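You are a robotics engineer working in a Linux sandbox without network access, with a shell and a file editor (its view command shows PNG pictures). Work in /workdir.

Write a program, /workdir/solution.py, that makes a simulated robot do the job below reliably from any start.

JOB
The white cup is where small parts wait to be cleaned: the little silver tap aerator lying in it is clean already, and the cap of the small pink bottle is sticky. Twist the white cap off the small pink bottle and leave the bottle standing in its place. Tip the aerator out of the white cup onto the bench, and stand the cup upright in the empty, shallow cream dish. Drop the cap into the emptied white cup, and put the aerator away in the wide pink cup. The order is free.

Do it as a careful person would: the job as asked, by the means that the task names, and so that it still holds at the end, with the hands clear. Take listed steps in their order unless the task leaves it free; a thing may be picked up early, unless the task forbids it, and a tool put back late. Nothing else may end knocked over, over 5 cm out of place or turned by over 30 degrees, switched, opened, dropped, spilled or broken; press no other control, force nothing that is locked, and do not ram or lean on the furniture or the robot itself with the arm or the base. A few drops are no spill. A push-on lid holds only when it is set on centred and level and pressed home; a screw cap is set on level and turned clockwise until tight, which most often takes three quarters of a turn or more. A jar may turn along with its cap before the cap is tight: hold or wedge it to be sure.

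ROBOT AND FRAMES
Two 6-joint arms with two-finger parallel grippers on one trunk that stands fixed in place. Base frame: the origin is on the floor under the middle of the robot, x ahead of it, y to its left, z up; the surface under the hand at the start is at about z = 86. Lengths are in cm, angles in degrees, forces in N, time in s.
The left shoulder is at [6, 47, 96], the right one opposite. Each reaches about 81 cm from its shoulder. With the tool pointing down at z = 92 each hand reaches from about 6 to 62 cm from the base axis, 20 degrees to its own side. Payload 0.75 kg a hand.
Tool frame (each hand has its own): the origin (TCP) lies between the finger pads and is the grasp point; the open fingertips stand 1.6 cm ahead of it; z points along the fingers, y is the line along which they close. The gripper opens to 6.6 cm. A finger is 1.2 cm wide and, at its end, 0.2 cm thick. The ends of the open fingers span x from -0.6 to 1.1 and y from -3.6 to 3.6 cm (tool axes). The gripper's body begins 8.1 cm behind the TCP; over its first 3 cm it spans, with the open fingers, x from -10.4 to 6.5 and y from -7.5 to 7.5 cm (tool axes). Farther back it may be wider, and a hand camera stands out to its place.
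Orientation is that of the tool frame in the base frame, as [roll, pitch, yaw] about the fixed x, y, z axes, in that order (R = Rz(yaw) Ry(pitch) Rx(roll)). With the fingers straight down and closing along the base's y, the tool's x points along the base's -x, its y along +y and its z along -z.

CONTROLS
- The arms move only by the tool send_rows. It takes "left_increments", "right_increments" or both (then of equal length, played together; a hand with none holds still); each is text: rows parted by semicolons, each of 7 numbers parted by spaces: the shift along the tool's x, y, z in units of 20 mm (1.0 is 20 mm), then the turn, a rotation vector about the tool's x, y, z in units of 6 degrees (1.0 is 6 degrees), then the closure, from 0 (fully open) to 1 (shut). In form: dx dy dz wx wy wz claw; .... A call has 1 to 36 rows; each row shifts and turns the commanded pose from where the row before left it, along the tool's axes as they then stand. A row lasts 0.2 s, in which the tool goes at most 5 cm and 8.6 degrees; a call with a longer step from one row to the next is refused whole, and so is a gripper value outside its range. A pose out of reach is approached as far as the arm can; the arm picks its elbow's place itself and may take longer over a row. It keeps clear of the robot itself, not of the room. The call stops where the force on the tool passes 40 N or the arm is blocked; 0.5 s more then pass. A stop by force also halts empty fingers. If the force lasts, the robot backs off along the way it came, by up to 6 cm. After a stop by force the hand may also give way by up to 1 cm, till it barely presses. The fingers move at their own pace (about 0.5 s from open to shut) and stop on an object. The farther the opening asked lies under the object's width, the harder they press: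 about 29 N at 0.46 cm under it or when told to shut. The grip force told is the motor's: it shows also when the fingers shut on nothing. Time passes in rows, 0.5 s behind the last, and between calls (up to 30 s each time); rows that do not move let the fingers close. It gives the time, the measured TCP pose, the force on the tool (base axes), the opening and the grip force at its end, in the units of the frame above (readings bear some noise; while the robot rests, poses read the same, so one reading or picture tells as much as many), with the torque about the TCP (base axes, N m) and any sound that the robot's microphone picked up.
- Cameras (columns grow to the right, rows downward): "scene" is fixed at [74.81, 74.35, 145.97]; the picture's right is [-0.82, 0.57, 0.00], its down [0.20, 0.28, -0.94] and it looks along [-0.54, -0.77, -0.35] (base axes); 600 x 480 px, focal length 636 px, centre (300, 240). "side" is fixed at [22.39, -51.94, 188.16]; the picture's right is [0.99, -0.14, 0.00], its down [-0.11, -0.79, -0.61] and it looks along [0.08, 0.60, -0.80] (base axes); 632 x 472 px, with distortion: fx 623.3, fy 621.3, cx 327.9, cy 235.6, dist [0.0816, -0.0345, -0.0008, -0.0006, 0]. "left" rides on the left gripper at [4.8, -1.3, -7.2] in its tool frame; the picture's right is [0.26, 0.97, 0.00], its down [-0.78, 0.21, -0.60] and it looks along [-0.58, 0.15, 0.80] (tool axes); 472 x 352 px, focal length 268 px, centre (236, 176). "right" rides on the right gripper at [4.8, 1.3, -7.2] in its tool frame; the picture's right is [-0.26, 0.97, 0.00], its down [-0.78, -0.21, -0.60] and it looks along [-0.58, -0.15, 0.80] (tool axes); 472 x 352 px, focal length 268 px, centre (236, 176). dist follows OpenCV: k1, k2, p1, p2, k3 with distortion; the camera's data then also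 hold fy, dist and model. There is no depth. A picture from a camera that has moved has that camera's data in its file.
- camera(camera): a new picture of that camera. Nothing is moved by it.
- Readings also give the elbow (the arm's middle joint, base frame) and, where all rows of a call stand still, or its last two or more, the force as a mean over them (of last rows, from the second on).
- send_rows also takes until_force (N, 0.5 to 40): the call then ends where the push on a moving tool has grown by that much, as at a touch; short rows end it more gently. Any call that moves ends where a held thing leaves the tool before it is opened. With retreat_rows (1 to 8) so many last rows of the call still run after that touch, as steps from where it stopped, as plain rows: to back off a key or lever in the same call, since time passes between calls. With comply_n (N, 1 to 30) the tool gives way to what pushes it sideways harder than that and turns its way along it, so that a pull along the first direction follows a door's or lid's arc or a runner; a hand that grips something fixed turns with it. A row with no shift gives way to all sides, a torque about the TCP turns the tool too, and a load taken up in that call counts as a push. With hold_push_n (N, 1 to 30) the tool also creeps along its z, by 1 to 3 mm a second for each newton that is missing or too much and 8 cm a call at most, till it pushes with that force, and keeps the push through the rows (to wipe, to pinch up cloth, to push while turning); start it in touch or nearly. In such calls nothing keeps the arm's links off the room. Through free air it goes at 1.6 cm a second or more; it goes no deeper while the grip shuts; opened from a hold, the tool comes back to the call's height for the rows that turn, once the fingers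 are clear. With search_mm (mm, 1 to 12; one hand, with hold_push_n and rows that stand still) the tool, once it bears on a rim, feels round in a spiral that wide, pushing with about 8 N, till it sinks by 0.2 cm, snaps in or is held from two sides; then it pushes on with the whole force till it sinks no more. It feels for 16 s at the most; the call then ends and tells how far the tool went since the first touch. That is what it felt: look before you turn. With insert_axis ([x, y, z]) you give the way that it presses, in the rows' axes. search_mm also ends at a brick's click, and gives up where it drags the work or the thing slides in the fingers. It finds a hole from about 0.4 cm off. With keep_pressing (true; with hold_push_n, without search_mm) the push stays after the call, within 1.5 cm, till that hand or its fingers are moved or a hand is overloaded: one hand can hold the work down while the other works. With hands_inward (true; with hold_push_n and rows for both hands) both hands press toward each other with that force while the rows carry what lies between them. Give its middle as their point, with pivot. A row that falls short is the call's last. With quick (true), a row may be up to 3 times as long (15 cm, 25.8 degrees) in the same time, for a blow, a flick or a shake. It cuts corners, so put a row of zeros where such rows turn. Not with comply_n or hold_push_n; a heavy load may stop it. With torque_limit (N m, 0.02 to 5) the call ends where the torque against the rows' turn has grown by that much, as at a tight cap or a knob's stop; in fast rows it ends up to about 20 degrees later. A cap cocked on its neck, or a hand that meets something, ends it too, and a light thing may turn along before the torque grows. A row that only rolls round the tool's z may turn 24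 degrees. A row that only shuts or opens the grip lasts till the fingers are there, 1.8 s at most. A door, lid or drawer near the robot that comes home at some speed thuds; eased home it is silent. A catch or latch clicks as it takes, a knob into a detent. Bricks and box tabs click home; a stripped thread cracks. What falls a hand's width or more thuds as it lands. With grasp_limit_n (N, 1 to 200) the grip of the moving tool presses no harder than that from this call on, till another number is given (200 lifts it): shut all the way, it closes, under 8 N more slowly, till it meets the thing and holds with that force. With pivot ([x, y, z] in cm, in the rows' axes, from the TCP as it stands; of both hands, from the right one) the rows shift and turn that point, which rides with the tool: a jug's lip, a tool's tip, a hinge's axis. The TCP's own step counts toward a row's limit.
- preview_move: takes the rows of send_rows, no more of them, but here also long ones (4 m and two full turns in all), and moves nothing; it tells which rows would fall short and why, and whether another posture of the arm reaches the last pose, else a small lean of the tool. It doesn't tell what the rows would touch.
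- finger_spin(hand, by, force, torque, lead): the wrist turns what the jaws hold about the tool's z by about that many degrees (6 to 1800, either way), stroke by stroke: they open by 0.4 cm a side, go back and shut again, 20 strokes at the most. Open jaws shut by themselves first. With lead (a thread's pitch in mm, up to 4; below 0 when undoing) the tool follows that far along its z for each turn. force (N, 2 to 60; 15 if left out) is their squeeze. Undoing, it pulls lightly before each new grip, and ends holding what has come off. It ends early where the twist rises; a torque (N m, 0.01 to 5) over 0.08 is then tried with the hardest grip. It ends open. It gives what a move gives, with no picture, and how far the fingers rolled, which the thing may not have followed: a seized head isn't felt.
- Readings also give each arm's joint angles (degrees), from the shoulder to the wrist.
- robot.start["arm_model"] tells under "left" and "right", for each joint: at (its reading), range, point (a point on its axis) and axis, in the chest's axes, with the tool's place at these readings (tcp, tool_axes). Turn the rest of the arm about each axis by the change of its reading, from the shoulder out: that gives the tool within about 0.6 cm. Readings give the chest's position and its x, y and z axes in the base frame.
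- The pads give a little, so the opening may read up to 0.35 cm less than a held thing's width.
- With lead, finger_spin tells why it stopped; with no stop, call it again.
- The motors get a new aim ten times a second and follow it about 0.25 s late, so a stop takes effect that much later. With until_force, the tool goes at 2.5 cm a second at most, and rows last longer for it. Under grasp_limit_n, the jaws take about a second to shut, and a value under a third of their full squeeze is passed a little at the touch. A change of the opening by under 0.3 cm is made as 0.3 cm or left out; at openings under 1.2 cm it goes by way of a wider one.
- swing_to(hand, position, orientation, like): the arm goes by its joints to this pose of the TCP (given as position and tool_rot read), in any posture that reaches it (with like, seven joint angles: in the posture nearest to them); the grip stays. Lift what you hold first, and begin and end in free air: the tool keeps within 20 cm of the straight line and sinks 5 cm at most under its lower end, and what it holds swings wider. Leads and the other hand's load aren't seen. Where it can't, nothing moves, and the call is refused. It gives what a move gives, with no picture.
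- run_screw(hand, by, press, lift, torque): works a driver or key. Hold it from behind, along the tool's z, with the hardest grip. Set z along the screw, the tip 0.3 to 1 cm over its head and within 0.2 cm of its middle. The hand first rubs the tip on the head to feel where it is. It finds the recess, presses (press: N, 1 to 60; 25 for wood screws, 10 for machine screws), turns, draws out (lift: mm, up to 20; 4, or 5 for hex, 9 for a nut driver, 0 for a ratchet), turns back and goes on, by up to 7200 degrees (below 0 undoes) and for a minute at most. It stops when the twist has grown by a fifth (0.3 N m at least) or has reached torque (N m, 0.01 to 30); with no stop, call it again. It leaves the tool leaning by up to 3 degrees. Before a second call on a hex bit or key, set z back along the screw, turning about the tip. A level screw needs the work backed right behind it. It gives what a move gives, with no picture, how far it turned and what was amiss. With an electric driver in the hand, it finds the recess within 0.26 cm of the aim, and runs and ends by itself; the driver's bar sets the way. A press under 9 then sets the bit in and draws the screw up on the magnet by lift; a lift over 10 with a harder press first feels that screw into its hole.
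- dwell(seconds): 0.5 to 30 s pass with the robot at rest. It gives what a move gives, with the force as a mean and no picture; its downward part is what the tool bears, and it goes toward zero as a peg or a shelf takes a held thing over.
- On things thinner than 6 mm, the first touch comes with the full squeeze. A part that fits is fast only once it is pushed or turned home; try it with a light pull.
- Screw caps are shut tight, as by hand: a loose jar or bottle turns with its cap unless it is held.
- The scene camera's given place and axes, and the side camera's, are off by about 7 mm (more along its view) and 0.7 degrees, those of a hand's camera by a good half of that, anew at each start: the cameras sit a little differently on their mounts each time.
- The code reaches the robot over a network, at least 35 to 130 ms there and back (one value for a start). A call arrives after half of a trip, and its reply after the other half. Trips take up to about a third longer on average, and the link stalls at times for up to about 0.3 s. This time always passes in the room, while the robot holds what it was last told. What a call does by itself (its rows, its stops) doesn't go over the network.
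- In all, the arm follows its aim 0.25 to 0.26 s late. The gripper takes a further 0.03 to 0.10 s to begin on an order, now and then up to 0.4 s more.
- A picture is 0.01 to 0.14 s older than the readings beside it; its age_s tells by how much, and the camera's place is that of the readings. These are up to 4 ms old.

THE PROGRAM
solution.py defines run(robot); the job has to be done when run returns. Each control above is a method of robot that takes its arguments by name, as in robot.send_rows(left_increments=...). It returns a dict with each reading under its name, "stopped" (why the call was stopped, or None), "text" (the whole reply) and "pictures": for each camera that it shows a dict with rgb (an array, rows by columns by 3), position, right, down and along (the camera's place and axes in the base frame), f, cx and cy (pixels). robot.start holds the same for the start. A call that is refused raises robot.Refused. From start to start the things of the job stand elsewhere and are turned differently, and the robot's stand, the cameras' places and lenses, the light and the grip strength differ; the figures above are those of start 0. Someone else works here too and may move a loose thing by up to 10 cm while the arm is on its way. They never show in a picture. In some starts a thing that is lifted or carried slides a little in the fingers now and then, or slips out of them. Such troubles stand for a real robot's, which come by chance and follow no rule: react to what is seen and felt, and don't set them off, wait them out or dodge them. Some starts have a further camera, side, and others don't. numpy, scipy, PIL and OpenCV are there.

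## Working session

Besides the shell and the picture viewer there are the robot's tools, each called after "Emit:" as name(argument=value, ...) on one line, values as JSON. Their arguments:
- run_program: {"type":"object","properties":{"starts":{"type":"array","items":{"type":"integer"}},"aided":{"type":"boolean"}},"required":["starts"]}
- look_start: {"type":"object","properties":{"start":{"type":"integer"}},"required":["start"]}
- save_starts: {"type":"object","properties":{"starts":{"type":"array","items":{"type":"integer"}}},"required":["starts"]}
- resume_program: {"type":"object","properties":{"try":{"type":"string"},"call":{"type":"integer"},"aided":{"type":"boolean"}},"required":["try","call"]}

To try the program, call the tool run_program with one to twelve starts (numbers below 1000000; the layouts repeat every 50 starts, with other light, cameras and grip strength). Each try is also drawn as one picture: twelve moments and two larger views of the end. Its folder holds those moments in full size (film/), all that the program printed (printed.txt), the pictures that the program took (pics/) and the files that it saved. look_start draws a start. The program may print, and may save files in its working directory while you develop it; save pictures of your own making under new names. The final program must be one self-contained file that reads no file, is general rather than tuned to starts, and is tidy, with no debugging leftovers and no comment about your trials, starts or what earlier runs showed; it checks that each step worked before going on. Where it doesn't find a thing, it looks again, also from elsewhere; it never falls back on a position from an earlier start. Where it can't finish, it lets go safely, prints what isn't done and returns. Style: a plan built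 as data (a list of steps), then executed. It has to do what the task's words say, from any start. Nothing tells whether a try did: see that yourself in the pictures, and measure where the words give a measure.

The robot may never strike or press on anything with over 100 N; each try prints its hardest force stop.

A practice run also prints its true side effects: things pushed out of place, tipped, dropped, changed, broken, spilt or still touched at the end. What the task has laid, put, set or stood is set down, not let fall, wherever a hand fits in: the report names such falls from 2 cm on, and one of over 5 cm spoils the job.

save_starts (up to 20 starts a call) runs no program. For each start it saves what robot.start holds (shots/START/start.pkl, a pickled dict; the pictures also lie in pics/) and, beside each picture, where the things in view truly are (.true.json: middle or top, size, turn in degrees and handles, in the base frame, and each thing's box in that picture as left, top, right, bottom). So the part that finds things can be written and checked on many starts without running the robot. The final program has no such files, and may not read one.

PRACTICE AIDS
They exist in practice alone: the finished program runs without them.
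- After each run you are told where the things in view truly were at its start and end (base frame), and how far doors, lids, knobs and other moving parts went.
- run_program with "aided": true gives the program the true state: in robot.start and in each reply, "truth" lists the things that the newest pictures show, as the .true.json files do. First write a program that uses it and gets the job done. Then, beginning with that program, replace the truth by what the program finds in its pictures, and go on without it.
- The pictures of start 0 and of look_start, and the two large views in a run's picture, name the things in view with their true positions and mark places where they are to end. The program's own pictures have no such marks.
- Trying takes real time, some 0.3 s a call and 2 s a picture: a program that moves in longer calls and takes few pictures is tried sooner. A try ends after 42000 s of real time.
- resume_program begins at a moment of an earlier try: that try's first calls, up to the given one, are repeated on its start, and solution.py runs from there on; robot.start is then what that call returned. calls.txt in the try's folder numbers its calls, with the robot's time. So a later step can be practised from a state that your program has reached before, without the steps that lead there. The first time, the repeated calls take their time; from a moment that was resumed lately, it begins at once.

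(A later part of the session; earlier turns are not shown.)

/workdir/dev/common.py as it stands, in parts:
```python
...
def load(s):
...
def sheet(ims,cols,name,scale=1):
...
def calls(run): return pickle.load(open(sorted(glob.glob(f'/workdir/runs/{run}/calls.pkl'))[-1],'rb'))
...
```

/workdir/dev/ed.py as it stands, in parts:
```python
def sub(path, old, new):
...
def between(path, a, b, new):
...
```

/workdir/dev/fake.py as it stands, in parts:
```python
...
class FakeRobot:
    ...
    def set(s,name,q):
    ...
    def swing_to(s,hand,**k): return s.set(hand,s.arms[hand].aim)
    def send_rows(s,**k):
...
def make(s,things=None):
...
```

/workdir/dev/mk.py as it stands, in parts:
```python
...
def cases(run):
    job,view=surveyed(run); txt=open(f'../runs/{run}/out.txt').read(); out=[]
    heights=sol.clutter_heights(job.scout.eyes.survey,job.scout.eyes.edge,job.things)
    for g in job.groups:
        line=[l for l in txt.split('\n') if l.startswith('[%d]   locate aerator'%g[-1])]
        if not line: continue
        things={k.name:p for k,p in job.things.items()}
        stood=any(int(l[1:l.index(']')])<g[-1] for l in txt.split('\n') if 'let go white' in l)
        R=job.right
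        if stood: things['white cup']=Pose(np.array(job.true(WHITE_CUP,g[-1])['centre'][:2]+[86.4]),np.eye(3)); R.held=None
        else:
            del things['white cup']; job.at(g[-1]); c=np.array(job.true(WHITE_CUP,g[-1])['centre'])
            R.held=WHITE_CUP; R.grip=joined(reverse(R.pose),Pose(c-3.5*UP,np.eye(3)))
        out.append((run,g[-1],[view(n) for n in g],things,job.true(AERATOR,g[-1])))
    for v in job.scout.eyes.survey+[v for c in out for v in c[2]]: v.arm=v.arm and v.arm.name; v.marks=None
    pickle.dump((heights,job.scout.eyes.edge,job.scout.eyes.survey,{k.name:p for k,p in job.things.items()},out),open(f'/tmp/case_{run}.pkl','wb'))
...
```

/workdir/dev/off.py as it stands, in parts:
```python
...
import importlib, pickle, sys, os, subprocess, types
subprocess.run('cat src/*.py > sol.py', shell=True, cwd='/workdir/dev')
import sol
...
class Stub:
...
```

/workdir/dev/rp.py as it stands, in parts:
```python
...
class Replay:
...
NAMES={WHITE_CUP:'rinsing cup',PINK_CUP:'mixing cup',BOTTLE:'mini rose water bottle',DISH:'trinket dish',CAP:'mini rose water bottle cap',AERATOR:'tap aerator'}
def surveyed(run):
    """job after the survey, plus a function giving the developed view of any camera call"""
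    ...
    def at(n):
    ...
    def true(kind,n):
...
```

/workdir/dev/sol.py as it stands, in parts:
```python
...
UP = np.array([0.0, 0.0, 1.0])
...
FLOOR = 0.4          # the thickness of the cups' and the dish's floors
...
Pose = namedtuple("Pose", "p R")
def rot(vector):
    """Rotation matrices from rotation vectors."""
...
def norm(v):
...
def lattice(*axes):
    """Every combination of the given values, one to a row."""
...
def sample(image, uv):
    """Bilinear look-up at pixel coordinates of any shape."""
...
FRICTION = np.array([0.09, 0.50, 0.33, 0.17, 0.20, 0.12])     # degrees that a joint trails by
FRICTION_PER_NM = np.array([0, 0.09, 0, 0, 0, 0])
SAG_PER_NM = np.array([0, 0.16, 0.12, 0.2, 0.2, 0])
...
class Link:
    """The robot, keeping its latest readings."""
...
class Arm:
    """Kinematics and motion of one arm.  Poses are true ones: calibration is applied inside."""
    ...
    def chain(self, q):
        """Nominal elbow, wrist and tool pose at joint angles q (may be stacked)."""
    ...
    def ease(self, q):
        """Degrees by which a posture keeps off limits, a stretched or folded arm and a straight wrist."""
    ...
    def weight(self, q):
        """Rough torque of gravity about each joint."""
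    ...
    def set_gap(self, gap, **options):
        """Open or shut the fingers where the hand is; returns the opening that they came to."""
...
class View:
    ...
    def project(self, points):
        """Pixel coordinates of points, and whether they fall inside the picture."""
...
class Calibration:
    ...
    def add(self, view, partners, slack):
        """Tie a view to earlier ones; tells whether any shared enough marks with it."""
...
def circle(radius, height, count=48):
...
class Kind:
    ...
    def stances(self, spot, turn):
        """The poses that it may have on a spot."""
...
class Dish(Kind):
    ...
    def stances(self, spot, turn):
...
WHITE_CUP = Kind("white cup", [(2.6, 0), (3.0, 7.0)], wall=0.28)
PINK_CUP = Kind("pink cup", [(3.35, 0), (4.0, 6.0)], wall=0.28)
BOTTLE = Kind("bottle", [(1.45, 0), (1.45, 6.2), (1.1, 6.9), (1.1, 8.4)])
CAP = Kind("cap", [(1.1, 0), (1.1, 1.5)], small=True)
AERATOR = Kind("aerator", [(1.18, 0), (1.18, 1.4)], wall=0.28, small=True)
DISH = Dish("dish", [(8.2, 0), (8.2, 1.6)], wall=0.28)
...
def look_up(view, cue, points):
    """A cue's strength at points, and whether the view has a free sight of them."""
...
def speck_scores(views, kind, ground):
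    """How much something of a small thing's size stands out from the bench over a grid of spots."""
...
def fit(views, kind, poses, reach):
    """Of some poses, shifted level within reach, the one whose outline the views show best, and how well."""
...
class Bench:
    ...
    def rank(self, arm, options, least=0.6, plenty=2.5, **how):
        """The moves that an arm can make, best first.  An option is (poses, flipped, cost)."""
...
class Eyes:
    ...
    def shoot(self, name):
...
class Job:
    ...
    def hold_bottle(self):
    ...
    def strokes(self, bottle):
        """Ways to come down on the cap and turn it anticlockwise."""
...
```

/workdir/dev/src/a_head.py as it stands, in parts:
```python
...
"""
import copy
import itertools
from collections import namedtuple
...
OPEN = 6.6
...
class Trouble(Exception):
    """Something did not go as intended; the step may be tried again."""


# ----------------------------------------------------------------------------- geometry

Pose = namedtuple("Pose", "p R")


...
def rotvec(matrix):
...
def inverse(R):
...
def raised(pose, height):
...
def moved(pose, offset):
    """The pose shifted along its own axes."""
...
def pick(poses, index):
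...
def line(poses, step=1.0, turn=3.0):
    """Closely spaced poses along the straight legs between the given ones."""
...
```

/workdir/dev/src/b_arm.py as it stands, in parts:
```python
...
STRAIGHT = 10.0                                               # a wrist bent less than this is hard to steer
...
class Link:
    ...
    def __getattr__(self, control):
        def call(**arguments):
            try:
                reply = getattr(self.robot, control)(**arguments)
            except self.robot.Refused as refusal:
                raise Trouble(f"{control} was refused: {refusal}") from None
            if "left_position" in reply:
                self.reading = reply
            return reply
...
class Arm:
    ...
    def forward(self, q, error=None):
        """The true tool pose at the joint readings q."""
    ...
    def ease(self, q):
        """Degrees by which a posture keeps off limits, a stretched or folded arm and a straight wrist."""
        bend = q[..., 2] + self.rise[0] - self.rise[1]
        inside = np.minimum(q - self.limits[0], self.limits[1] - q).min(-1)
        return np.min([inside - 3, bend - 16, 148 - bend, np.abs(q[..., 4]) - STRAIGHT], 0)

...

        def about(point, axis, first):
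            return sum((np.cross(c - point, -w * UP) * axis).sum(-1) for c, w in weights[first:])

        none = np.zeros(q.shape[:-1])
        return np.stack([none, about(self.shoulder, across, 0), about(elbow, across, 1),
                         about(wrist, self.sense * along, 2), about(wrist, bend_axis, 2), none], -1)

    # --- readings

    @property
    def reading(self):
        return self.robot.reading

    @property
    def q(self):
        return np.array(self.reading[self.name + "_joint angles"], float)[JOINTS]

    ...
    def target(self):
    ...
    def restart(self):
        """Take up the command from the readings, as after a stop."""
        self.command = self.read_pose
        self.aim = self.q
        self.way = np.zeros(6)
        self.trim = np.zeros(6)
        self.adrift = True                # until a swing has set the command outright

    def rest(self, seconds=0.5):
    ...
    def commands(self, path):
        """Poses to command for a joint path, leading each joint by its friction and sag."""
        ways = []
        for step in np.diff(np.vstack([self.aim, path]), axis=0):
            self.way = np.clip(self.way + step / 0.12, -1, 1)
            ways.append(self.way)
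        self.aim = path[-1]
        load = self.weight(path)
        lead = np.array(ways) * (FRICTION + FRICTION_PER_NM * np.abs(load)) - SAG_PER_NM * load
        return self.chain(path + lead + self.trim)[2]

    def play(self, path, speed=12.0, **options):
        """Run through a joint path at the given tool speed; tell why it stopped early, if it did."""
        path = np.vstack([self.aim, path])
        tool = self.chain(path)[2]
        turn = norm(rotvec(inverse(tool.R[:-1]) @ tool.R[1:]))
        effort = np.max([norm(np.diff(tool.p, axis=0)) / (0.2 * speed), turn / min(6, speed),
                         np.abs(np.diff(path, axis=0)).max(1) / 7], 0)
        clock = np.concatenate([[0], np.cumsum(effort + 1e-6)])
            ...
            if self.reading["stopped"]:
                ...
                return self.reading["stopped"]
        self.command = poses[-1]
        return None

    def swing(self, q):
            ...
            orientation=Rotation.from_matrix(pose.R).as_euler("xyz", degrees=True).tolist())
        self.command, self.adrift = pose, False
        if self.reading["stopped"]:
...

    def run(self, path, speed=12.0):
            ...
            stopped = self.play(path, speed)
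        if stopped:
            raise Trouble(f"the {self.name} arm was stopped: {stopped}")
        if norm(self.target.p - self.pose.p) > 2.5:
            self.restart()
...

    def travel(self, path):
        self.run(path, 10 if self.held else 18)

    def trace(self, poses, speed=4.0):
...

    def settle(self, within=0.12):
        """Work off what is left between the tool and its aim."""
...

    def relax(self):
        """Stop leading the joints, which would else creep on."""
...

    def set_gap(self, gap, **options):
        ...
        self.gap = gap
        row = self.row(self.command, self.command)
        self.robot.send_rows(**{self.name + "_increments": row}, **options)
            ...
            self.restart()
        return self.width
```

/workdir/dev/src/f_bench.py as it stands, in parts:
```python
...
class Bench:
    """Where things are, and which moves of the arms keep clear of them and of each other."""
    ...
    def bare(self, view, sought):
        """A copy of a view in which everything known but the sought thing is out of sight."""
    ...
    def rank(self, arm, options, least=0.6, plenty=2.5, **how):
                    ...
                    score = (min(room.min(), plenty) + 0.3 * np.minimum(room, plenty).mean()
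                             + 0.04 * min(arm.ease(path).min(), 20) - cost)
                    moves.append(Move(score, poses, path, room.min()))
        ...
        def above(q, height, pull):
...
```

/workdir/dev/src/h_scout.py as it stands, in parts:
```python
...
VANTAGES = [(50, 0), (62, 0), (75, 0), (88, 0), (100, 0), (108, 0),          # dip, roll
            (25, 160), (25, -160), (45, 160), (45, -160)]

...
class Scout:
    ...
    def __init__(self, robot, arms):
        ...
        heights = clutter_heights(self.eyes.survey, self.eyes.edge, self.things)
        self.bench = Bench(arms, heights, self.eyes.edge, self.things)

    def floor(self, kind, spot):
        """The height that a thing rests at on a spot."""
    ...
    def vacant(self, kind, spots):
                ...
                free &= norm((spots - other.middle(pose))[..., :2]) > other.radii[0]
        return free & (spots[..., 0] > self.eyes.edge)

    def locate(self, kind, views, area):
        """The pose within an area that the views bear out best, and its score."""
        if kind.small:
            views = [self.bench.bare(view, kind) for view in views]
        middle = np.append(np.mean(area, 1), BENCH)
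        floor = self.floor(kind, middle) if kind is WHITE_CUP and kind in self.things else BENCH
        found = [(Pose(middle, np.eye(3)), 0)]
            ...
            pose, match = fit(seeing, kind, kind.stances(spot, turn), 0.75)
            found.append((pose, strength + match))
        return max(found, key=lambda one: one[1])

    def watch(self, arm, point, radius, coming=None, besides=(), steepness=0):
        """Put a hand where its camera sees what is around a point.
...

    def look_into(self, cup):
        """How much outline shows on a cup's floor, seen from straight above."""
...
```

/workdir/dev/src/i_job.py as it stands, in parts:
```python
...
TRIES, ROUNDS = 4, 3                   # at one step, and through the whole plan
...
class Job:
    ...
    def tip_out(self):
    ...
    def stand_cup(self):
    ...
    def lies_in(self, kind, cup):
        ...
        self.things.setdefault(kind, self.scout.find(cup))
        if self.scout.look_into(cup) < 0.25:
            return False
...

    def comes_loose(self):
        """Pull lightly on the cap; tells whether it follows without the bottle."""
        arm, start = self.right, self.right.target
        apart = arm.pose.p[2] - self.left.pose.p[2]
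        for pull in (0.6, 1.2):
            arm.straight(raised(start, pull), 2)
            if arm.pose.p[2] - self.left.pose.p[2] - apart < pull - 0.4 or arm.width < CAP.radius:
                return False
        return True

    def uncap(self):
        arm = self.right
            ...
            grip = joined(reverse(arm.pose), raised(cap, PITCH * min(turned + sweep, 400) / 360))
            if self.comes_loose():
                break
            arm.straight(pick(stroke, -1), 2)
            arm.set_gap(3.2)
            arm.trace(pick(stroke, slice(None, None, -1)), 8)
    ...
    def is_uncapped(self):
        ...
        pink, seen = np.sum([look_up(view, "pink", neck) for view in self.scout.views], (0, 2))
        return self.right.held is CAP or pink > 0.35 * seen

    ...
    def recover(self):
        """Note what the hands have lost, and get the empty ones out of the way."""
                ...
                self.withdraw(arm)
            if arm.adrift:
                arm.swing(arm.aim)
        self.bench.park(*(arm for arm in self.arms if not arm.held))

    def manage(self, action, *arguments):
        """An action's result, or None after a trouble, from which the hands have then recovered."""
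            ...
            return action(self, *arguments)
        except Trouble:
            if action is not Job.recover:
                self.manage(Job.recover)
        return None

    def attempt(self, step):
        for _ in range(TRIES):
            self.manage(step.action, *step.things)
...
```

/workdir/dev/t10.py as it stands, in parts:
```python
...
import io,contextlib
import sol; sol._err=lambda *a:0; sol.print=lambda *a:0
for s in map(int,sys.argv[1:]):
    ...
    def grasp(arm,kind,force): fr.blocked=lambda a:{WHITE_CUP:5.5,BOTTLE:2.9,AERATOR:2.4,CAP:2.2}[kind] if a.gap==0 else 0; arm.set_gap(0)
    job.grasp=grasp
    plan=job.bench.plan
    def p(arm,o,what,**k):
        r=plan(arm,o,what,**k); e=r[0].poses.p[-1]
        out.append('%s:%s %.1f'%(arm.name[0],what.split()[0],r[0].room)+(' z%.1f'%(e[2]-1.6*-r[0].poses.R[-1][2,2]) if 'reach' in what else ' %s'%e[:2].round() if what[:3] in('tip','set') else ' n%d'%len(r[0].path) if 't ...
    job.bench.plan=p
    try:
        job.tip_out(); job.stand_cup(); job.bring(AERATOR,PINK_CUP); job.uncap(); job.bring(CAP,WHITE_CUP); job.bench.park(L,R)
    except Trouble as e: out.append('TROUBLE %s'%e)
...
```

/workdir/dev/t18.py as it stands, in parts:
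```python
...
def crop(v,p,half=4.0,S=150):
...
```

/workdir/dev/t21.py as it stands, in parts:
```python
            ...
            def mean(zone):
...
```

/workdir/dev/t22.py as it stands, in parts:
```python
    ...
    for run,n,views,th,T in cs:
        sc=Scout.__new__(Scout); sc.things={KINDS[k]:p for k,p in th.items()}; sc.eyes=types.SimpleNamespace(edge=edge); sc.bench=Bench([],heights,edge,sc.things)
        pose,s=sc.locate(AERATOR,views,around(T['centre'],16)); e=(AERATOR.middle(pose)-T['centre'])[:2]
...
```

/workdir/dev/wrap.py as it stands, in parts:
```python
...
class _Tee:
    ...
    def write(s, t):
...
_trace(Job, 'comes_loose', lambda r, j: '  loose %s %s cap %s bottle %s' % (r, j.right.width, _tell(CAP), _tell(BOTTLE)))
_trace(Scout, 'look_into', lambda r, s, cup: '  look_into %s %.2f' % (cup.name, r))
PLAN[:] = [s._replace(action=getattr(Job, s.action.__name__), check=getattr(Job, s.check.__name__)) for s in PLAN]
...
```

```bash
cd /workdir/dev; cat > t26.py <<'EOF'
from t23 import *
def resid(data,f):
    out=[]
    for st,cs in data:
        arm=Arm(Link(Stub(st)),'right'); cmd=arm.read_pose; last=arm.q; res=[]
        for k,(n,kw,r) in enumerate(cs,1):
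            if 'left_position' not in r: continue
            arm.robot.reading=r; rows=0
            if n=='swing_to' and kw['hand']=='right': cmd=Pose(np.array(kw['position']),Rotation.from_euler('xyz',kw['orientation'],degrees=True).as_matrix())
            if 'right_increments' in kw:
                for row in kw['right_increments'].split(';'):
                    cmd=f(cmd,np.array(row.split(),float)); rows+=1
            q=arm.q; dq=q-last; last=q
            if rows>8 and k>300 and np.abs(dq[:3]).min()>.5:
                w=arm.weight(q); m=arm.chain(q-SAG_PER_NM*w+np.sign(dq)*(FRICTION+FRICTION_PER_NM*np.abs(w)))[2]; res.append(cmd.p-m.p)
        out.append(np.median(res,0)[:2])
    return np.ravel(out)
data=[]
for r in ('011_start0','011_start2','011_start56','011_start7'):
    st,cs=calls(r); data.append((st,[(n,kw,{k:v for k,v in x.items() if k!='pictures'}) for n,kw,x in cs]))
def step(c,v): return Pose(c.p+c.R@v[:3]*2,c.R@rot(v[3:6]*6))
H={'plain':step,'round2':lambda c,v:step(c,v.round(2)),'round3':lambda c,v:step(c,v.round(3))}
for e in (.005,.01,.025): H['dead%g'%e]=lambda c,v,e=e:step(c,np.r_[v[:3]*(norm(v[:3])>e),v[3:]])
for e in (.025,.05,.1):
    H['mid%g'%e]=lambda c,v,e=e:step(c,np.r_[rot(v[3:6]*3)@v[:3] if norm(v[:3])<e else v[:3],v[3:]])
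    H['after%g'%e]=lambda c,v,e=e:step(c,np.r_[rot(v[3:6]*6)@v[:3] if norm(v[:3])<e else v[:3],v[3:]])
for n,f in H.items(): print(n,resid(data,f))
print(data[1][1][265][1]['right_increments'][:700])
EOF
python3 t26.py
```

```text
plain [ 0.12  0.1  -0.46 -0.07 -0.06  0.    0.    0.09]
round2 [ 0.62  0.26 -0.69 -0.57 -0.87  0.19  0.32  0.55]
round3 [ 0.13  0.07 -0.39 -0.05 -0.07  0.01 -0.02  0.08]
dead0.005 [ 0.12  0.1  -0.56 -0.31 -0.06  0.    0.    0.09]
dead0.01 [ 0.12  0.1  -0.46  0.17 -0.06  0.    0.    0.09]
dead0.025 [ 0.35 -0.79 -1.47 -0.87  0.28 -1.17 -0.54 -0.65]
mid0.025 [-0.02  0.14 -0.65  0.06 -0.19  0.05 -0.11  0.18]
after0.025 [-0.15  0.19 -0.84  0.18 -0.33  0.1  -0.22  0.27]
mid0.05 [-0.03  0.14 -0.68  0.13 -0.19  0.05 -0.1   0.21]
after0.05 [-0.18  0.19 -0.9   0.32 -0.33  0.1  -0.21  0.34]
mid0.1 [-0.02  0.05 -0.71  0.07 -0.2   0.05 -0.12  0.21]
after0.1 [-0.16  0.01 -0.96  0.21 -0.33  0.09 -0.24  0.32]
0.0247 0.0387 0.2826 0.0493 -0.0795 -0.8502 1.0000; -0.0158 0.0139 0.2472 0.0611 -0.0811 -0.8306 1.0000; -0.0041 0.0244 -0.0023 0.0001 0.0000 -0.8299 1.0000; -0.0041 0.0233 -0.0024 0.0000 0.0000 -0.8302 1.0000; -0.0019 0.0205 -0.0025 0.0000 0.0000 -0.8315 1.0000; 0.0018 0.0174 -0.0026 -0.0000 0.0000 -0.8331 1.0000; 0.0018 0.0175 -0.0026 -0.0000 0.0000 -0.8331 1.0000; 0.0017 0.0175 -0.0026 -0.0000 0.0000 -0.8331 1.0000; 0.0017 0.0175 -0.0027 -0.0001 0.0000 -0.8331 1.0000; 0.0017 0.0176 -0.0027 -0.0001 0.0000 -0.8331 1.0000; 0.0017 0.0176 -0.0027 -0.0001 0.0000 -0.8331 1.0000; 0.0017 0.0176 -0.0027 -0.0001 0.0000 -0.8331 1.0000; 0.0028 0.0176 -0.0028 -0.0001 0.0000 -0.8335 1.0000; 0.0038 0.017
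```

```bash
cd /workdir/dev; python3 - <<'EOF'
import glob,re,numpy as np
np.set_printoptions(precision=2,suppress=True,linewidth=200)
for f in sorted(glob.glob('../runs/011_*/out.txt')):
    print(f[8:19],' '.join('%s:%.2f/%+.2f'%(m[0],np.hypot(*np.array(m[1].split(),float)[:2]),float(m[1].split()[2])) for m in re.findall(r'grasp (\S+) \S+ miss \[(.*?)\]',open(f).read())))
EOF
grep -h "loose\|turn the cap" ../runs/011_start54/out.txt ../runs/011_start56/out.txt | cut -c1-150; grep -h "let go\|set down\|tip the\|locate aerator" ../runs/011_start{0,7}/out.txt | cut -c1-130
```

```text
011_start0/ 5.46:0.09/+0.06 2.27:0.09/-0.02 2.21:0.06/-0.15 2.63:0.04/-0.02 1.99:0.06/+0.06 1.93:0.04/-0.16 1.93:0.08/-0.33 1.93:0.02/-0.09
011_start2/ 5.45:0.05/-0.04 1.32:0.11/-0.35 1.32:0.06/-0.11 2.73:0.04/-0.05 2.08:0.05/+0.07 2.08:0.09/+0.28 2.08:0.11/+0.16 2.08:0.02/+0.07 2.08:0.08/+0.26
011_start5/ 5.4:0.12/+0.03 2.27:0.07/-0.17 2.21:0.09/+0.02 2.73:0.16/-0.21 2.08:0.14/+0.07 2.05:0.09/-0.21 2.05:0.03/-0.47 2.24:0.04/+0.01
011_start54 5.42:0.05/-0.02 2.26:0.04/-0.07 2.71:0.05/+0.09 2.02:0.19/+0.12 2.04:0.14/-0.14 2.04:0.07/-0.05 2.06:0.05/+0.28 2.04:0.15/-0.17 2.04:0.11/+0.02 2.02:0.09/-0.00 1.99:0.06/-0.12 1.99:0.02/+0.06 1.99:0.13/+0.09 1.94:0.15/-0.39
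011_start56 5.43:0.07/+0.04 2.21:0.06/-0.15 2.21:0.05/+0.14 2.72:0.07/-0.02 2.02:0.14/+0.16 1.93:0.06/-0.09 1.99:0.07/+0.03 1.99:0.11/+0.07
011_start7/ 5.42:0.07/+0.08 2.2:0.06/-0.22 2.28:0.03/+0.22 2.72:0.15/+0.07 2.07:0.00/+0.01 2.07:0.09/+0.18 2.07:0.03/+0.03 2.07:0.08/+0.10
[209]  plan right: turn the cap room 0.8 q [ 48.  41.  50.  19.  78. -61.] at [39.9 -0.2 95.1]
[232]   loose False 2.02 cap [39.9, -0.1, 93.8] yaw -40.0 tilt 1 @232 bottle [39.9, -0.2, 90.1] yaw -90.0 tilt 1 @232
[245]   loose False 2.04 cap [40.0, -0.1, 93.8] yaw 10.0 tilt 1 @245 bottle [39.9, -0.2, 90.0] yaw -90.0 tilt 1 @245
[255]   loose False 2.04 cap [39.9, -0.2, 94.0] yaw 60.0 tilt 1 @255 bottle [39.9, -0.2, 90.1] yaw -90.0 tilt 1 @255
[268]   loose False 2.06 cap [40.1, -0.1, 94.0] yaw 110.0 tilt 1 @268 bottle [40.0, -0.1, 90.0] yaw -90.0 tilt 1 @268
[279]   loose False 2.04 cap [40.2, 0.0, 94.0] yaw 159.0 tilt 1 @279 bottle [40.1, 0.0, 90.0] yaw -90.0 tilt 1 @279
[288]   loose False 2.04 cap [40.0, -0.1, 94.1] yaw -151.0 tilt 1 @288 bottle [40.0, -0.1, 90.0] yaw -90.0 tilt 1 @288
[298]   loose False 2.02 cap [39.9, -0.1, 94.8] yaw -100.0 tilt 1 @298 bottle [39.9, -0.1, 90.0] yaw -90.0 tilt 0 @298
[310]   loose False 1.99 cap [40.0, -0.1, 94.2] yaw -95.0 tilt 1 @310 bottle [40.0, -0.1, 90.1] yaw -90.0 tilt 1 @310
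[319]   loose False 1.99 cap [40.0, -0.1, 94.5] yaw -47.0 tilt 2 @319 bottle [40.0, -0.1, 90.0] yaw -90.0 tilt 1 @319
[327]   loose False 1.99 cap [40.1, -0.1, 94.0] yaw -46.0 tilt 1 @327 bottle [40.0, -0.1, 90.0] yaw -90.0 tilt 1 @327
[339]   loose True 1.94 cap [39.9, -0.1, 95.4] yaw 2.0 tilt 1 @339 bottle [40.0, -0.1, 90.0] yaw -90.0 tilt 0 @339
[218]  plan right: turn the cap room 0.8 q [45. 31. 65.  4. 84. 22.] at [40.8 -9.9 95.1]
[241]   loose False 2.02 cap [39.9, -10.0, 94.0] yaw -2.0 tilt 0 @241 bottle [39.9, -10.0, 90.2] yaw -92.0 tilt 0 @241
[250]   loose False 1.93 cap [40.0, -10.0, 94.2] yaw 88.0 tilt 1 @250 bottle [40.0, -10.0, 90.3] yaw -92.0 tilt 1 @250
[258]   loose False 1.99 cap [39.9, -10.0, 94.2] yaw 178.0 tilt 1 @258 bottle [40.0, -10.0, 90.2] yaw -92.0 tilt 1 @258
[268]   loose True 1.99 cap [40.1, -9.8, 95.1] yaw -92.0 tilt 1 @268 bottle [40.1, -9.9, 90.0] yaw -92.0 tilt 0 @268
[71]  plan right: tip the white cup room 1.6 q [  26.   29.   96. -119.  -70. -102.] at [ 36.9 -12.9  90.2]
[88]   locate aerator 3 views [ 34.13 -27.18  86.  ] [0.87] err [ 0.13 -0.18  0.  ] tilt 0 @88
[99]  let go white cup at [ 50.94 -11.13  89.4 ] w 5.21
[113]   locate aerator 2 views [ 22.74 -13.82  87.18] [0.23] err [-11.07  13.86   0.48] tilt 0 @113
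[117]   locate aerator 4 views [ 34.08 -26.4   87.18] [0.83] err [-0.59  0.78  0.48] tilt 0 @117
[131]   locate aerator 3 views [ 33.97 -27.06  86.  ] [1.12] err [-0.03 -0.06  0.  ] tilt 0 @131
[140]   locate aerator 3 views [ 34.02 -27.26  86.  ] [1.16] err [ 0.02 -0.26  0.  ] tilt 0 @140
[148]  plan right: set down the aerator room 1.5 q [ 64.  40.  63.   3.  78. 110.] at [28.4  1.2 88. ]
[153]  let go aerator at [28.07  1.49 86.9 ] w 2.24
[165]   locate aerator 4 views [28.22  1.69 86.  ] [1.03] err [0.22 0.09 0.  ] tilt 0 @165
[184]  let go aerator at [33.32 11.03 89.22] w 2.21
[297]  let go cap at [ 50.76 -10.84  92.43] w 1.93
[70]  plan right: tip the white cup room 1.5 q [ 54.  21. 110. 100. -42. 102.] at [ 44.7 -15.6  90.2]
[91]   locate aerator 3 views [ 40.47 -24.08  86.  ] [0.94] err [-0.23  0.02  0.  ] tilt 0 @91
[104]  let go white cup at [ 60.23 -15.92  89.9 ] w 5.42
[119]   locate aerator 3 views [ 40.36 -24.17  86.  ] [1.04] err [-0.34 -0.07  0.  ] tilt 0 @119
[132]   locate aerator 4 views [ 40.45 -24.09  86.  ] [1.09] err [-0.25  0.01  0.  ] tilt 0 @132
[139]  plan right: set down the aerator room 1.5 q [ 60.  42.  60.  -0.  77. 122.] at [32.6 -0.3 87.8]
[145]  let go aerator at [32.56 -0.05 86.78] w 2.2
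[161]   locate aerator 4 views [32.56 -0.1  86.  ] [1.18] err [-0.34 -0.    0.  ] tilt 0 @161
[187]  let go aerator at [39.61 25.   88.95] w 2.22
[299]  let go cap at [ 60.7  -15.72  92.69] w 2.07
```

```bash
cd /workdir/dev; cat > t27.py <<'EOF'
from t18 import *
import re
out=[]
for run in sys.argv[1:]:
    job,view=surveyed(run); txt=open(f'../runs/{run}/out.txt').read()
    L=[(int(n),c) for n,c in re.findall(r'\[(\d+)\] +(?:look_into|PEEK) (\w+) cup',txt)]
    seen=set()
    for n,c in L:
        cup={'white':WHITE_CUP,'pink':PINK_CUP}[c]; k=CAP if c=='white' else AERATOR; T=job.true(cup,n); t=job.true(k,n+3)
        full=norm(np.subtract(t['centre'],T['centre'])[:2])<3
        if (c,full) in seen: continue
        seen.add((c,full)); v=view(n); v.arm=None; out.append((run,n,cup.name,full,v,np.array(T['centre'])-cup.height/2*UP))
pickle.dump(out,open('/tmp/peek_%s.pkl'%sys.argv[1],'wb'))
EOF
(python3 t27.py 010_start51 011_start0 011_start2 & python3 t27.py 011_start5 011_start56 011_start7; wait)
cat > t28.py <<'EOF'
from t18 import *
import glob
ims=[]
for run,n,name,full,v,p in [c for f in sorted(glob.glob('/tmp/peek_*')) for c in pickle.load(open(f,'rb'))]:
    cup=WHITE_CUP if 'white' in name else PINK_CUP; k=CAP if cup is WHITE_CUP else AERATOR
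    pose,match=fit([v],cup,[Pose(p,np.eye(3))],.75); R=cup.radii[0]-cup.wall
    xs=np.arange(-3.2,3.2,.08); G=lattice(xs,xs,[FLOOR]).reshape(len(xs),len(xs),3); inside=norm(G[...,:2])<R-.4
    L=sample(np.log(v.rgb.astype(np.float32).mean(-1)+8),v.project(pose.p+G)[0]); w=inside.astype(np.float32)
    def sm(s): return cv2.GaussianBlur(L*w,(0,0),s)/(cv2.GaussianBlur(w,(0,0),s)+1e-6)
    d=np.abs(sm(1.2)-sm(3.5))[inside]
    f=fit([v],k,k.stances(pose.p+FLOOR*UP,0),R-1.1)[1]
    print(run,n,name,full,'match %.2f'%match,'dog90 %.3f dog97 %.3f'%tuple(np.percentile(d,[90,97])),'fit %.2f'%f,'light',int(np.exp(np.median(L[inside]))-8))
    ims.append(crop(v,pose.p,4,125))
sheet(ims,7,'a.png')
EOF
python3 t28.py
```

```text
011_start5 205 pink cup True match 0.63 dog90 0.295 dog97 0.419 fit 0.68 light 29
011_start5 323 white cup True match 0.47 dog90 0.174 dog97 0.243 fit 0.64 light 38
011_start56 199 pink cup True match 0.63 dog90 0.175 dog97 0.281 fit 0.54 light 35
011_start56 310 white cup True match 0.52 dog90 0.165 dog97 0.220 fit 0.59 light 69
011_start7 206 pink cup True match 0.63 dog90 0.198 dog97 0.357 fit 0.61 light 33
011_start7 312 white cup True match 0.52 dog90 0.243 dog97 0.307 fit 0.66 light 39Traceback (most recent call last):
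  File "/workdir/dev/t27.py", line 1, in <module>
    from t18 import *
  File "/workdir/dev/t18.py", line 1, in <module>
    from rp import *
  File "/workdir/dev/rp.py", line 2, in <module>
    from off import *
  File "/workdir/dev/off.py", line 4, in <module>
    import sol
SyntaxError: source code string cannot contain null bytes
```

View /workdir/view/a.png

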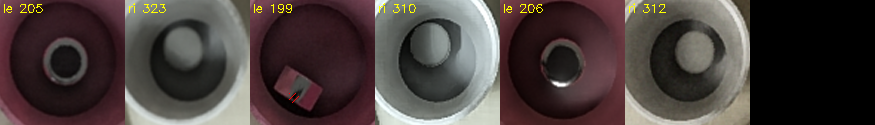

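```bash
cd /workdir/dev; sed -i "s#subprocess.run('cat src/\*.py > sol.py'#subprocess.run('cat src/*.py > sol.\$\$ \&\& mv sol.\$\$ sol.py'#" off.py; grep -n subprocess.run off.py; python3 t27.py 010_start51 011_start0 011_start2; python3 t28.py | head -8
python3 - <<'EOF'
from rp import *
for run in ('010_start51','011_start0','011_start7'):
    job,view=surveyed(run); txt=open(f'../runs/{run}/out.txt').read()
    for g in job.groups:
        if '[%d]   locate bottle'%g[-1] in txt:
            p=np.array(job.true(BOTTLE,g[-1])['centre'][:2]+[86.]); neck=p+np.concatenate([circle(.5,z,8) for z in (7.2,7.6)])
            V=[view(n) for n in g]; a=np.array([np.sum(look_up(v,'pink',neck),1) for v in V])
            print(run,g[-1],'capped' if norm(np.subtract(job.true(CAP,g[-1])['centre'],p+7.7*UP))<.6 else 'bare',a.round(0).tolist(),'%.2f'%(a[:,0].sum()/a[:,1].sum()))
EOF
```

```text
3:subprocess.run('cat src/*.py > sol.$$ && mv sol.$$ sol.py', shell=True, cwd='/workdir/dev')
010_start51 118 white cup False match 0.41 dog90 0.047 dog97 0.067 fit 0.24 light 47
010_start51 122 pink cup False match 0.61 dog90 0.027 dog97 0.044 fit 0.18 light 36
010_start51 203 pink cup True match 0.62 dog90 0.216 dog97 0.305 fit 0.56 light 32
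010_start51 306 white cup True match 0.42 dog90 0.164 dog97 0.209 fit 0.64 light 50
011_start0 197 pink cup True match 0.63 dog90 0.275 dog97 0.437 fit 0.70 light 21
011_start0 310 white cup True match 0.53 dog90 0.135 dog97 0.196 fit 0.49 light 31
011_start2 225 pink cup True match 0.64 dog90 0.233 dog97 0.326 fit 0.60 light 29
011_start2 348 white cup True match 0.50 dog90 0.192 dog97 0.276 fit 0.47 light 48
010_start51 217 capped [[0.0, 16.0], [0.0, 16.0], [0.0, 16.0]] 0.00
010_start51 310 bare [[14.0, 16.0], [15.0, 16.0], [15.0, 16.0]] 0.91
011_start0 211 capped [[0.0, 16.0], [0.0, 16.0], [0.0, 16.0]] 0.00
011_start0 278 bare [[15.0, 16.0], [16.0, 16.0], [6.0, 6.0]] 0.95
011_start0 333 bare [[13.0, 16.0], [14.0, 16.0], [16.0, 16.0], [0.0, 0.0]] 0.89
011_start7 222 capped [[0.0, 16.0], [0.0, 16.0], [0.0, 0.0]] 0.00
011_start7 285 bare [[13.0, 16.0], [14.0, 16.0], [16.0, 16.0]] 0.87
011_start7 333 bare [[0.0, 0.0], [14.0, 16.0], [16.0, 16.0]] 0.92
```

```bash
cd /workdir/dev; python3 - <<'EOF'
from off import *
import glob
for run in sorted(glob.glob('../runs/011_*'))+['../runs/010_start51']:
    st,cs=calls(run[8:]); out=[]; last=None; T={}
    for k,(n,kw,r) in enumerate(cs[:112],1):
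        T.update({t['name']:t for t in r.get('truth',[])})
        if 'right_position' not in r or not 4<r['right_finger_gap']<5.9 or r['right_grasp_force']<3: continue
        t=[t for t in r['truth'] if t['name']=='rinsing cup']
        if not t: continue
        R=Rotation.from_euler('xyz',r['right_tool_rot'],degrees=True).as_matrix(); g=(np.array(t[0]['centre'])-r['right_position'])@R
        if last is None or abs(r['right_finger_gap']-last[0])>.04 or norm(g-last[1])>.45: out.append('%d: %.2f %s t%d'%(k,r['right_finger_gap'],g.round(1),t[0]['tilt'])); last=r['right_finger_gap'],g
    print(run[8:],' | '.join(out))
EOF
```

```text
011_start0 70: 5.46 [1.3 2.2 1.1] t0 | 73: 5.40 [1.5 1.8 1.4] t1 | 74: 5.29 [-0.8 -0.6  1.1] t92 | 78: 5.29 [-0.4 -1.4  1.2] t109 | 79: 5.29 [ 0.2 -1.9  1.1] t119 | 82: 5.24 [1.2 1.7 0.9] t0 | 90: 5.21 [ 0.3  0.1 -1.2] t2
011_start2 76: 5.45 [0.8 0.  0.5] t0 | 99: 5.42 [ 1.  -0.4  0.4] t1
011_start5 75: 5.40 [ 1.  -0.6  0.2] t0 | 79: 5.40 [1.4 0.  0.2] t95 | 85: 5.40 [1.2 0.4 0.1] t120 | 86: 5.40 [ 0.9 -0.5  0.1] t0 | 95: 5.40 [ 1.  -0.4  0.6] t1
011_start54 76: 5.42 [1.2 0.4 0.6] t0 | 80: 5.42 [ 1.5 -0.2  0.6] t93 | 87: 5.42 [ 1.2 -0.6  0.6] t121 | 90: 5.42 [0.9 0.6 0.6] t1
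011_start56 69: 5.43 [1.4 2.2 1.7] t0 | 74: 5.43 [-0.7 -0.3  1.9] t94 | 78: 5.43 [-0.4 -0.9  1.8] t110 | 79: 5.43 [ 0.2 -1.4  1.8] t119 | 82: 5.43 [1.7 1.8 1.8] t0 | 90: 5.43 [1.2 2.5 1. ] t1
011_start7 69: 5.42 [ 1.3 -0.1  0.5] t0
010_start51 71: 5.41 [ 0.9 -0.9  0.3] t0 | 75: 5.39 [0.  0.3 0.3] t93 | 84: 5.39 [0.5 0.9 0.3] t118 | 87: 5.39 [ 0.9 -0.9  0.3] t3
```

```bash
cd /workdir/dev; cat > t29.py <<'EOF'
from rp import *
run,kind,name,a,b=sys.argv[1],eval(sys.argv[2]),sys.argv[3],int(sys.argv[4]),int(sys.argv[5])
job,view=surveyed(run); arm=getattr(job,name); cs=calls(run)[1]
for k in range(a,b):
    n,kw,r=cs[k-1]; t=[t for t in r.get('truth',[]) if t['name']==NAMES[kind]]
    if 'left_position' in r and t and (name+'_increments' in kw or n=='dwell'):
        job.at(k); print(k,r['clock'],arm.width,r[name+'_grasp_force'],(t[0]['centre']-arm.pose.p)@arm.pose.R,'z',t[0]['centre'][2],'tilt',t[0]['tilt'])
EOF
python3 t29.py 011_start0 WHITE_CUP right 69 102
```

```text
69 127.5 6.61 0.0 [1.1  0.07 0.68] z 89.5 tilt 0
70 128.8 5.46 14.1 [ 1.1  -0.12  0.64] z 89.5 tilt 0
71 130.0 5.46 14.2 [ 1.07 -0.15  0.61] z 91.4 tilt 0
73 141.6 5.4 12.5 [ 1.06 -0.1   0.4 ] z 91.5 tilt 1
74 148.1 5.29 13.0 [ 1.13 -0.    0.09] z 89.9 tilt 92
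75 149.0 5.29 13.3 [1.11 0.06 0.08] z 90.1 tilt 92
76 149.8 5.29 12.7 [1.08 0.02 0.08] z 90.1 tilt 92
77 151.8 5.29 12.4 [1.09 0.02 0.09] z 90.1 tilt 92
78 158.0 5.29 13.7 [1.07 0.06 0.15] z 90.9 tilt 109
79 163.9 5.29 13.3 [0.98 0.06 0.08] z 91.4 tilt 119
80 166.0 5.29 12.9 [1.03 0.05 0.06] z 91.5 tilt 119
81 169.3 5.29 13.3 [0.99 0.06 0.16] z 94.6 tilt 119
82 175.5 5.24 14.5 [ 0.68 -0.14 -0.12] z 95.6 tilt 0
85 185.6 5.24 14.4 [ 0.7  -0.14 -0.15] z 95.4 tilt 1
90 197.0 5.21 13.6 [ 0.66  0.05 -0.15] z 94.2 tilt 2
91 197.8 5.21 13.0 [ 0.65  0.02 -0.21] z 94.2 tilt 2
92 198.6 5.21 13.4 [ 0.64 -0.02 -0.19] z 94.1 tilt 2
93 199.6 5.21 14.1 [ 0.64 -0.03 -0.18] z 94.1 tilt 2
97 202.8 5.21 13.7 [ 0.67 -0.03 -0.14] z 90.6 tilt 1
98 203.6 5.21 13.8 [ 0.6   0.05 -0.14] z 90.5 tilt 1
99 204.6 5.21 13.8 [ 0.64  0.05 -0.1 ] z 90.1 tilt 1
100 205.6 6.61 0.0 [ 0.92  0.11 -0.18] z 89.9 tilt 0
101 207.5 6.61 0.2 [1.09 0.12 5.21] z 89.9 tilt 0
```

```bash
cd /workdir/dev; python3 - <<'EOF'
from ed import *
A='b_arm.py'; H='h_scout.py'; J='i_job.py'; B='f_bench.py'
sub(A,'inside - 3, bend - 16, 148','inside - 3, 0.7 * (bend - 16), 148')
sub(B,'+ 0.04 * min(arm.ease','+ 0.06 * min(arm.ease')
between(A,'    def settle(','    def relax(','''    def settle(self, within=0.15):
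        """Work off what is left between the tool and its aim."""
        goal = self.aim
        for _ in range(6):
            if norm(self.forward(goal).p - self.pose.p) < within:
                break
            miss = np.clip(goal - self.q, -1, 1) * (np.abs(goal - self.q) > 0.1)
            turning = miss * self.way < 0                  # such a joint is led timidly, lest it overshoot
            change = np.where(turning, -0.15 * np.sign(miss) * self.friction(goal), 0.7 * miss)
            self.trim = np.clip(self.trim + change, -1.5, 1.5)
            self.way = np.where(miss, np.sign(miss), self.way)
            self.run(goal[None])
            self.rest()
        self.relax()

''')
sub(A,'''        load = self.weight(path)
        lead = np.array(ways) * (FRICTION + FRICTION_PER_NM * np.abs(load)) - SAG_PER_NM * load
''','''        lead = np.array(ways) * self.friction(path) - SAG_PER_NM * self.weight(path)
''')
sub(A,'''    # --- readings
''','''    def friction(self, q):
        return FRICTION + FRICTION_PER_NM * np.abs(self.weight(q))

    # --- readings
''')
sub(A,'''        self.adrift = True                # until a swing has set the command outright
''','')
sub(A,'self.command, self.adrift = pose, False','self.command = pose')
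sub(A,'''        self.run(path, 10 if self.held else 18)
''','''        """Cross free air.  The closing swing sets the command outright, for rows only add to it and drift."""
        if not self.held and self.gap < OPEN:
            raise Trouble(f"the {self.name} hand has not let go")
        self.run(path, 10 if self.held else 18)
        self.trim *= 0.5
        self.check(self.swing(path[-1]))
''')
sub(A,'''        if stopped:
            raise Trouble(f"the {self.name} arm was stopped: {stopped}")
''','''        self.check(stopped)
''')
between(A,'    def play(','    def travel(','''    def check(self, reply):
        if reply["stopped"]:
            self.restart()
            raise Trouble(f"the {self.name} arm was stopped: {reply['stopped']}")

    def send(self, rows, **options):
        self.check(self.robot.send_rows(**{self.name + "_increments": "; ".join(rows)}, **options))

    def play(self, path, speed):
        """Send the rows for a joint path at the given tool speed."""
        path = np.vstack([self.aim, path])
        tool = self.chain(path)[2]
        turn = norm(rotvec(inverse(tool.R[:-1]) @ tool.R[1:]))
        effort = np.max([norm(np.diff(tool.p, axis=0)) / (0.2 * speed), turn / min(6, speed),
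                         np.abs(np.diff(path, axis=0)).max(1) / 7], 0)
        clock = np.concatenate([[0], np.cumsum(effort + 1e-6)])
        ticks = np.linspace(0, clock[-1], int(clock[-1]) + 2)[1:]
        poses = self.commands(np.stack([np.interp(ticks, clock, q) for q in path.T], -1))
        poses = line([self.command] + [Pose(*pose) for pose in zip(*poses)], 4.5, 8.2)
        poses = [Pose(*pose) for pose in zip(*poses)]
        rows = [self.row(a, b) for a, b in zip(poses, poses[1:])]
        for part in np.array_split(rows, (len(rows) + 35) // 36):
            self.send(part)
        self.command = poses[-1]

    def swing(self, q):
        """Go to a nearby posture by the joints alone, which also passes a straight wrist."""
        before = self.aim
        pose = pick(self.commands(q[None]), 0)
        try:
            reply = self.robot.swing_to(
                hand=self.name, position=pose.p.tolist(), like=np.insert(q, 2, 0).tolist(),
                orientation=Rotation.from_matrix(pose.R).as_euler("xyz", degrees=True).tolist())
        except Trouble:
            self.aim = before
            raise
        self.command = pose
        self.check(reply)

    def run(self, path, speed=12.0):
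        """Run through a joint path to its end."""
        straight = np.flatnonzero(np.abs(path[:, 4]) < STRAIGHT)
        if len(straight) and straight[-1] + 1 < len(path):
            if straight[0]:
                self.play(path[:straight[0]], speed)
            path = path[straight[-1] + 1:]
            self.swing(path[0])
        self.play(path, speed)
        if norm(self.target.p - self.pose.p) > 2.5:
            self.restart()
            raise Trouble(f"the {self.name} arm did not get where it was sent")

''')
sub(A,'''        self.check(self.swing(path[-1]))
''','''        with contextlib.suppress(Refusal):
            self.swing(path[-1])
''')
sub(A,'''        except Trouble:
            self.aim = before''','''        except Refusal:
            self.aim = before''')
sub(A,'raise Trouble(f"{control} was refused','raise Refusal(f"{control} was refused')
sub('a_head.py','import copy\n','import contextlib\nimport copy\n')
sub('a_head.py','''may be tried again."""

''','''may be tried again."""


class Refusal(Trouble):
    """The robot refused a call, and nothing has moved."""

''')
between(A,'        row = self.row(self.command, self.command)','        return self.width','''        self.send([self.row(self.command, self.command)], **options)
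''')
sub(J,'''            if arm.adrift:
                arm.swing(arm.aim)
''','')
sub(J,'''        except Trouble:
            if action is not Job.recover:
                self.manage(Job.recover)
        return None
''','''        except Trouble:
            for _ in range(TRIES):
                with contextlib.suppress(Trouble):
                    self.recover()
                    break
        return None
''')
between(J,'    def comes_loose(','    def uncap(','''    def comes_loose(self):
        """Pull lightly on the cap; tells whether it follows without the bottle."""
        arm = self.right
        apart = arm.pose.p[2] - self.left.pose.p[2]
        arm.straight(raised(arm.target, 1.2), 2)
        arm.rest()
        return arm.pose.p[2] - self.left.pose.p[2] - apart > 0.55 and arm.width > CAP.radius

''')
sub(J,'''            if self.comes_loose():
                break
            arm.straight(pick(stroke, -1), 2)
''','''            if turned + sweep > 160 and self.comes_loose():
                break
            arm.straight(pick(stroke, -1), 2)
''')
sub(J,'return self.right.held is CAP or pink > 0.35 * seen','return pink > 0.4 * seen')
sub(J,'if self.scout.look_into(cup) < 0.25:','if self.scout.look_into(cup, kind) < 0.36:')
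between(H,'    def look_into(',None,'''    def look_into(self, cup, kind):
        """How well a small thing's outline shows on a cup's floor, seen from above."""
        pose = self.things[cup]
        idle = sorted((arm for arm in self.arms if arm.gap == OPEN), key=lambda arm: norm(arm.shoulder - pose.p))
        for steepness, arm in itertools.product((0.99, 0.975, 0.95), idle):
            if self.watch(arm, pose.p + cup.height * UP, 1, steepness=steepness):
                arm.rest()
                views = [self.eyes.shoot(arm.name)]
                pose, match = fit(views, cup, [pose], 0.6)
                if match > 0.25:
                    return fit(views, kind, kind.stances(pose.p + FLOOR * UP, 0), cup.radii[0] - cup.wall - 1)[1]
        raise Trouble(f"no hand can look into the {cup.name}")


''')
sub(H,'(45, 160), (45, -160)]','(45, 160), (45, -160), (62, 165), (62, -165), (76, 165), (76, -165)]')
sub(H,'''        self.bench = Bench(arms, heights, self.eyes.edge, self.things)
''','''        self.bench = Bench(arms, heights, self.eyes.edge, self.things)
        self.before = [self.bench.bare(view, None) for view in self.eyes.survey]     # any small thing was out
''')
sub(H,'''        return free & (spots[..., 0] > self.eyes.edge)
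''','''        reach = np.min([norm(spots - arm.shoulder) for arm in self.arms], 0)
        return free & (spots[..., 0] > self.eyes.edge) & (reach < (66 if kind.small else 80))
''')
sub(H,'''            found.append((pose, strength + match))
''','''            if kind.small:
                strength -= max(speck_scores(self.before, kind, spot[None])[0][0] - 0.15, 0)
            found.append((pose, strength + match))
''')
EOF
sed -i "s/lambda r, s, cup: '  look_into/lambda r, s, cup, kind: '  look_into/" wrap.py
sed -i 's/sc.bench=Bench(\[\],heights,edge,sc.things)/sc.bench=Bench([],heights,edge,{KINDS[k]:p for k,p in th0.items()}); sc.before=[sc.bench.bare(v,None) for v in survey]; sc.bench.things=sc.things; sc.arms=[types.SimpleNamespace(shoulder=np.array([6,y,96.])) for y in (47,-47)]/' t22.py
python3 - <<'EOF'
s=open('t10.py').read()
s=s.replace("job.tip_out(); job.stand_cup();","job.tip_out(); job.stand_cup(); job.scout.eyes=types.SimpleNamespace(shoot=lambda n:0); out.append('peek %s'%[any(job.scout.watch(a,job.things[c].p+c.height*UP,1,steepness=st) for a in (R,L)) for c,st in ((WHITE_CUP,.975),(PINK_CUP,.975))]);")
s=s.replace("sol._err=lambda *a:0;","sol.fit=lambda v,k,p,r:(p[0],1);")
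s=s.replace("' n%d'%len(r[0].path)","' n%d bend %.0f lean %.0f'%(len(r[0].path),r[0].path[:,2].min()+arm.rise[0]-arm.rise[1],np.degrees(np.arccos(-r[0].poses.R[-1][2,2])))")
s=s.replace("    job.grasp=grasp","    job.grasp=grasp; job.comes_loose=lambda:True")
open('t10.py','w').write(s)
EOF
./build.sh; (timeout 550 python3 t10.py 0 1 4 6 7 8 > /tmp/a.txt 2>&1 &  timeout 500 python3 t22.py > /tmp/b.txt 2>&1; wait; cat /tmp/a.txt; awk '{printf "%s/%s ",$5,$(NF-3)$(NF-2)}' /tmp/b.txt | sed 's/false//g')
```

```text
0 r:take 1.9; r:tip 1.6 [ 37. -15.]; r:stand 1.9; peek [True, True]; l:pick 1.9; l:reach 3.1 z88.9; l:hold 0.9; r:turn 1.2 n24 bend 22 lean 0; r:reach 4.9 z92.1 | time 26 89 792
1 r:take 1.9; r:tip 1.6 [ 40. -28.]; r:stand 1.8; peek [True, True]; r:pick 1.9; r:set 1.6 [28.  0.]; l:pick 2.0; l:reach 4.0 z88.9; l:hold 0.9; r:turn 1.0 n24 bend 47 lean 0; r:reach 4.8 z91.9 | time 25 108 1024
4 r:take 1.9; r:tip 1.6 [ 45. -11.]; r:stand 1.9; peek [False, True]; l:pick 1.9; l:reach 3.0 z88.9; l:hold 0.9; r:turn 0.8 n13 bend 45 lean 20; r:reach 5.3 z92.6 | time 19 107 695
6 r:take 1.9; r:tip 1.6 [ 45. -23.]; r:stand 1.5; peek [True, True]; r:pick 1.9; r:set 1.6 [32. -0.]; l:pick 2.0; l:reach 4.0 z88.9; l:hold 0.9; r:turn 1.2 n24 bend 51 lean 0; r:reach 4.4 z91.8 | time 24 111 1091
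7 r:take 1.9; r:tip 1.6 [ 45. -16.]; r:stand 1.5; peek [True, True]; l:pick 1.2; l:reach 3.1 z88.9; l:hold 0.9; r:turn 1.2 n24 bend 32 lean 0; r:reach 5.0 z92.6 | time 18 90 787
8 r:take 1.9; r:tip 1.3 [ 45. -36.]; r:stand 1.8; peek [True, True]; r:pick 1.9; r:set 1.6 [32. -0.]; l:pick 2.0; l:reach 3.6 z89.3; l:hold 0.9; r:turn 1.2 n24 bend 51 lean 0; r:reach 5.0 z91.9 | time 24 108 1048
0.55/0.40[ 0.92/0.25[ 0.88/0.53 0.87/0.54 0.89/0.39[ 1.09/0.48[ 1.13/0.48 1.22/0.46 0.80/0.48[ 0.99/0.40[ 0.98/0.45 1.00/0.45 0.80/0.31[ 1.01/0.59[ 0.78/0.36[ 0.89/0.49 0.89/0.33 0.86/0.55 0.86/0.25 0.94/0.45 0.83/0.37 
```

```bash
cd /workdir/dev; cat > t30.py <<'EOF'
from fake import *
job,fr=make(0); L,R=job.arms
job.grasp=lambda arm,k,f:(setattr(fr,'blocked',lambda a:2.75 if a.gap==0 else 0),arm.set_gap(0))
job.hold_bottle(); seen=set()
for m in job.bench.rank(R,job.strokes(job.things[BOTTLE]),near=[BOTTLE],gap=3.2,least=.5,plenty=.8):
    key=(len(m.path),round(np.degrees(np.arccos(-m.poses.R[-1][2,2]))))
    if key not in seen: seen.add(key); print(key,'score %.2f room %.1f ease %.0f bend %.0f'%(m.score,m.room,R.ease(m.path).min(),m.path[:,2].min()+R.rise[0]-R.rise[1]))
for s in range(20):
    job,fr=make(s); L,R=job.arms; d=job.things[DISH].p
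    if d[0]<57: continue
    job.things[WHITE_CUP]=Pose(d+.4*UP,np.eye(3))
    print(s,d,next((st for st in (.99,.975,.96,.95,.93,.9) if any(job.scout.watch(a,d+7.4*UP,1,steepness=st) for a in (R,L))),None),flush=True)
EOF
timeout 550 python3 t30.py
```

```text
(24, 0) score 2.80 room 1.2 ease 4 bend 22
(20, 0) score 2.47 room 1.2 ease 4 bend 22
(16, 0) score 2.13 room 1.2 ease 4 bend 22
(13, 10) score 2.09 room 1.0 ease 14 bend 37
(16, 10) score 2.06 room 1.0 ease 10 bend 30
(13, 20) score 2.02 room 1.1 ease 22 bend 47
(20, 10) score 2.00 room 0.6 ease 7 bend 26
(16, 20) score 1.97 room 1.1 ease 15 bend 37
(13, 0) score 1.88 room 1.2 ease 4 bend 22
(16, 30) score 1.87 room 0.9 ease 23 bend 49
(13, 30) score 1.62 room 1.1 ease 25 bend 52
(20, 30) score 1.50 room 0.9 ease 8 bend 28
(20, 20) score 1.49 room 0.8 ease 2 bend 19
4 [ 60.9 -10.3  86. ] 0.96
6 [ 60.3 -20.2  86. ] 0.99
7 [ 60.2 -16.   86. ] 0.99
10 [ 62.4 -18.5  86. ] 0.99
13 [ 60.  -18.5  86. ] 0.99
18 [57.6 -7.9 86. ] 0.96
```

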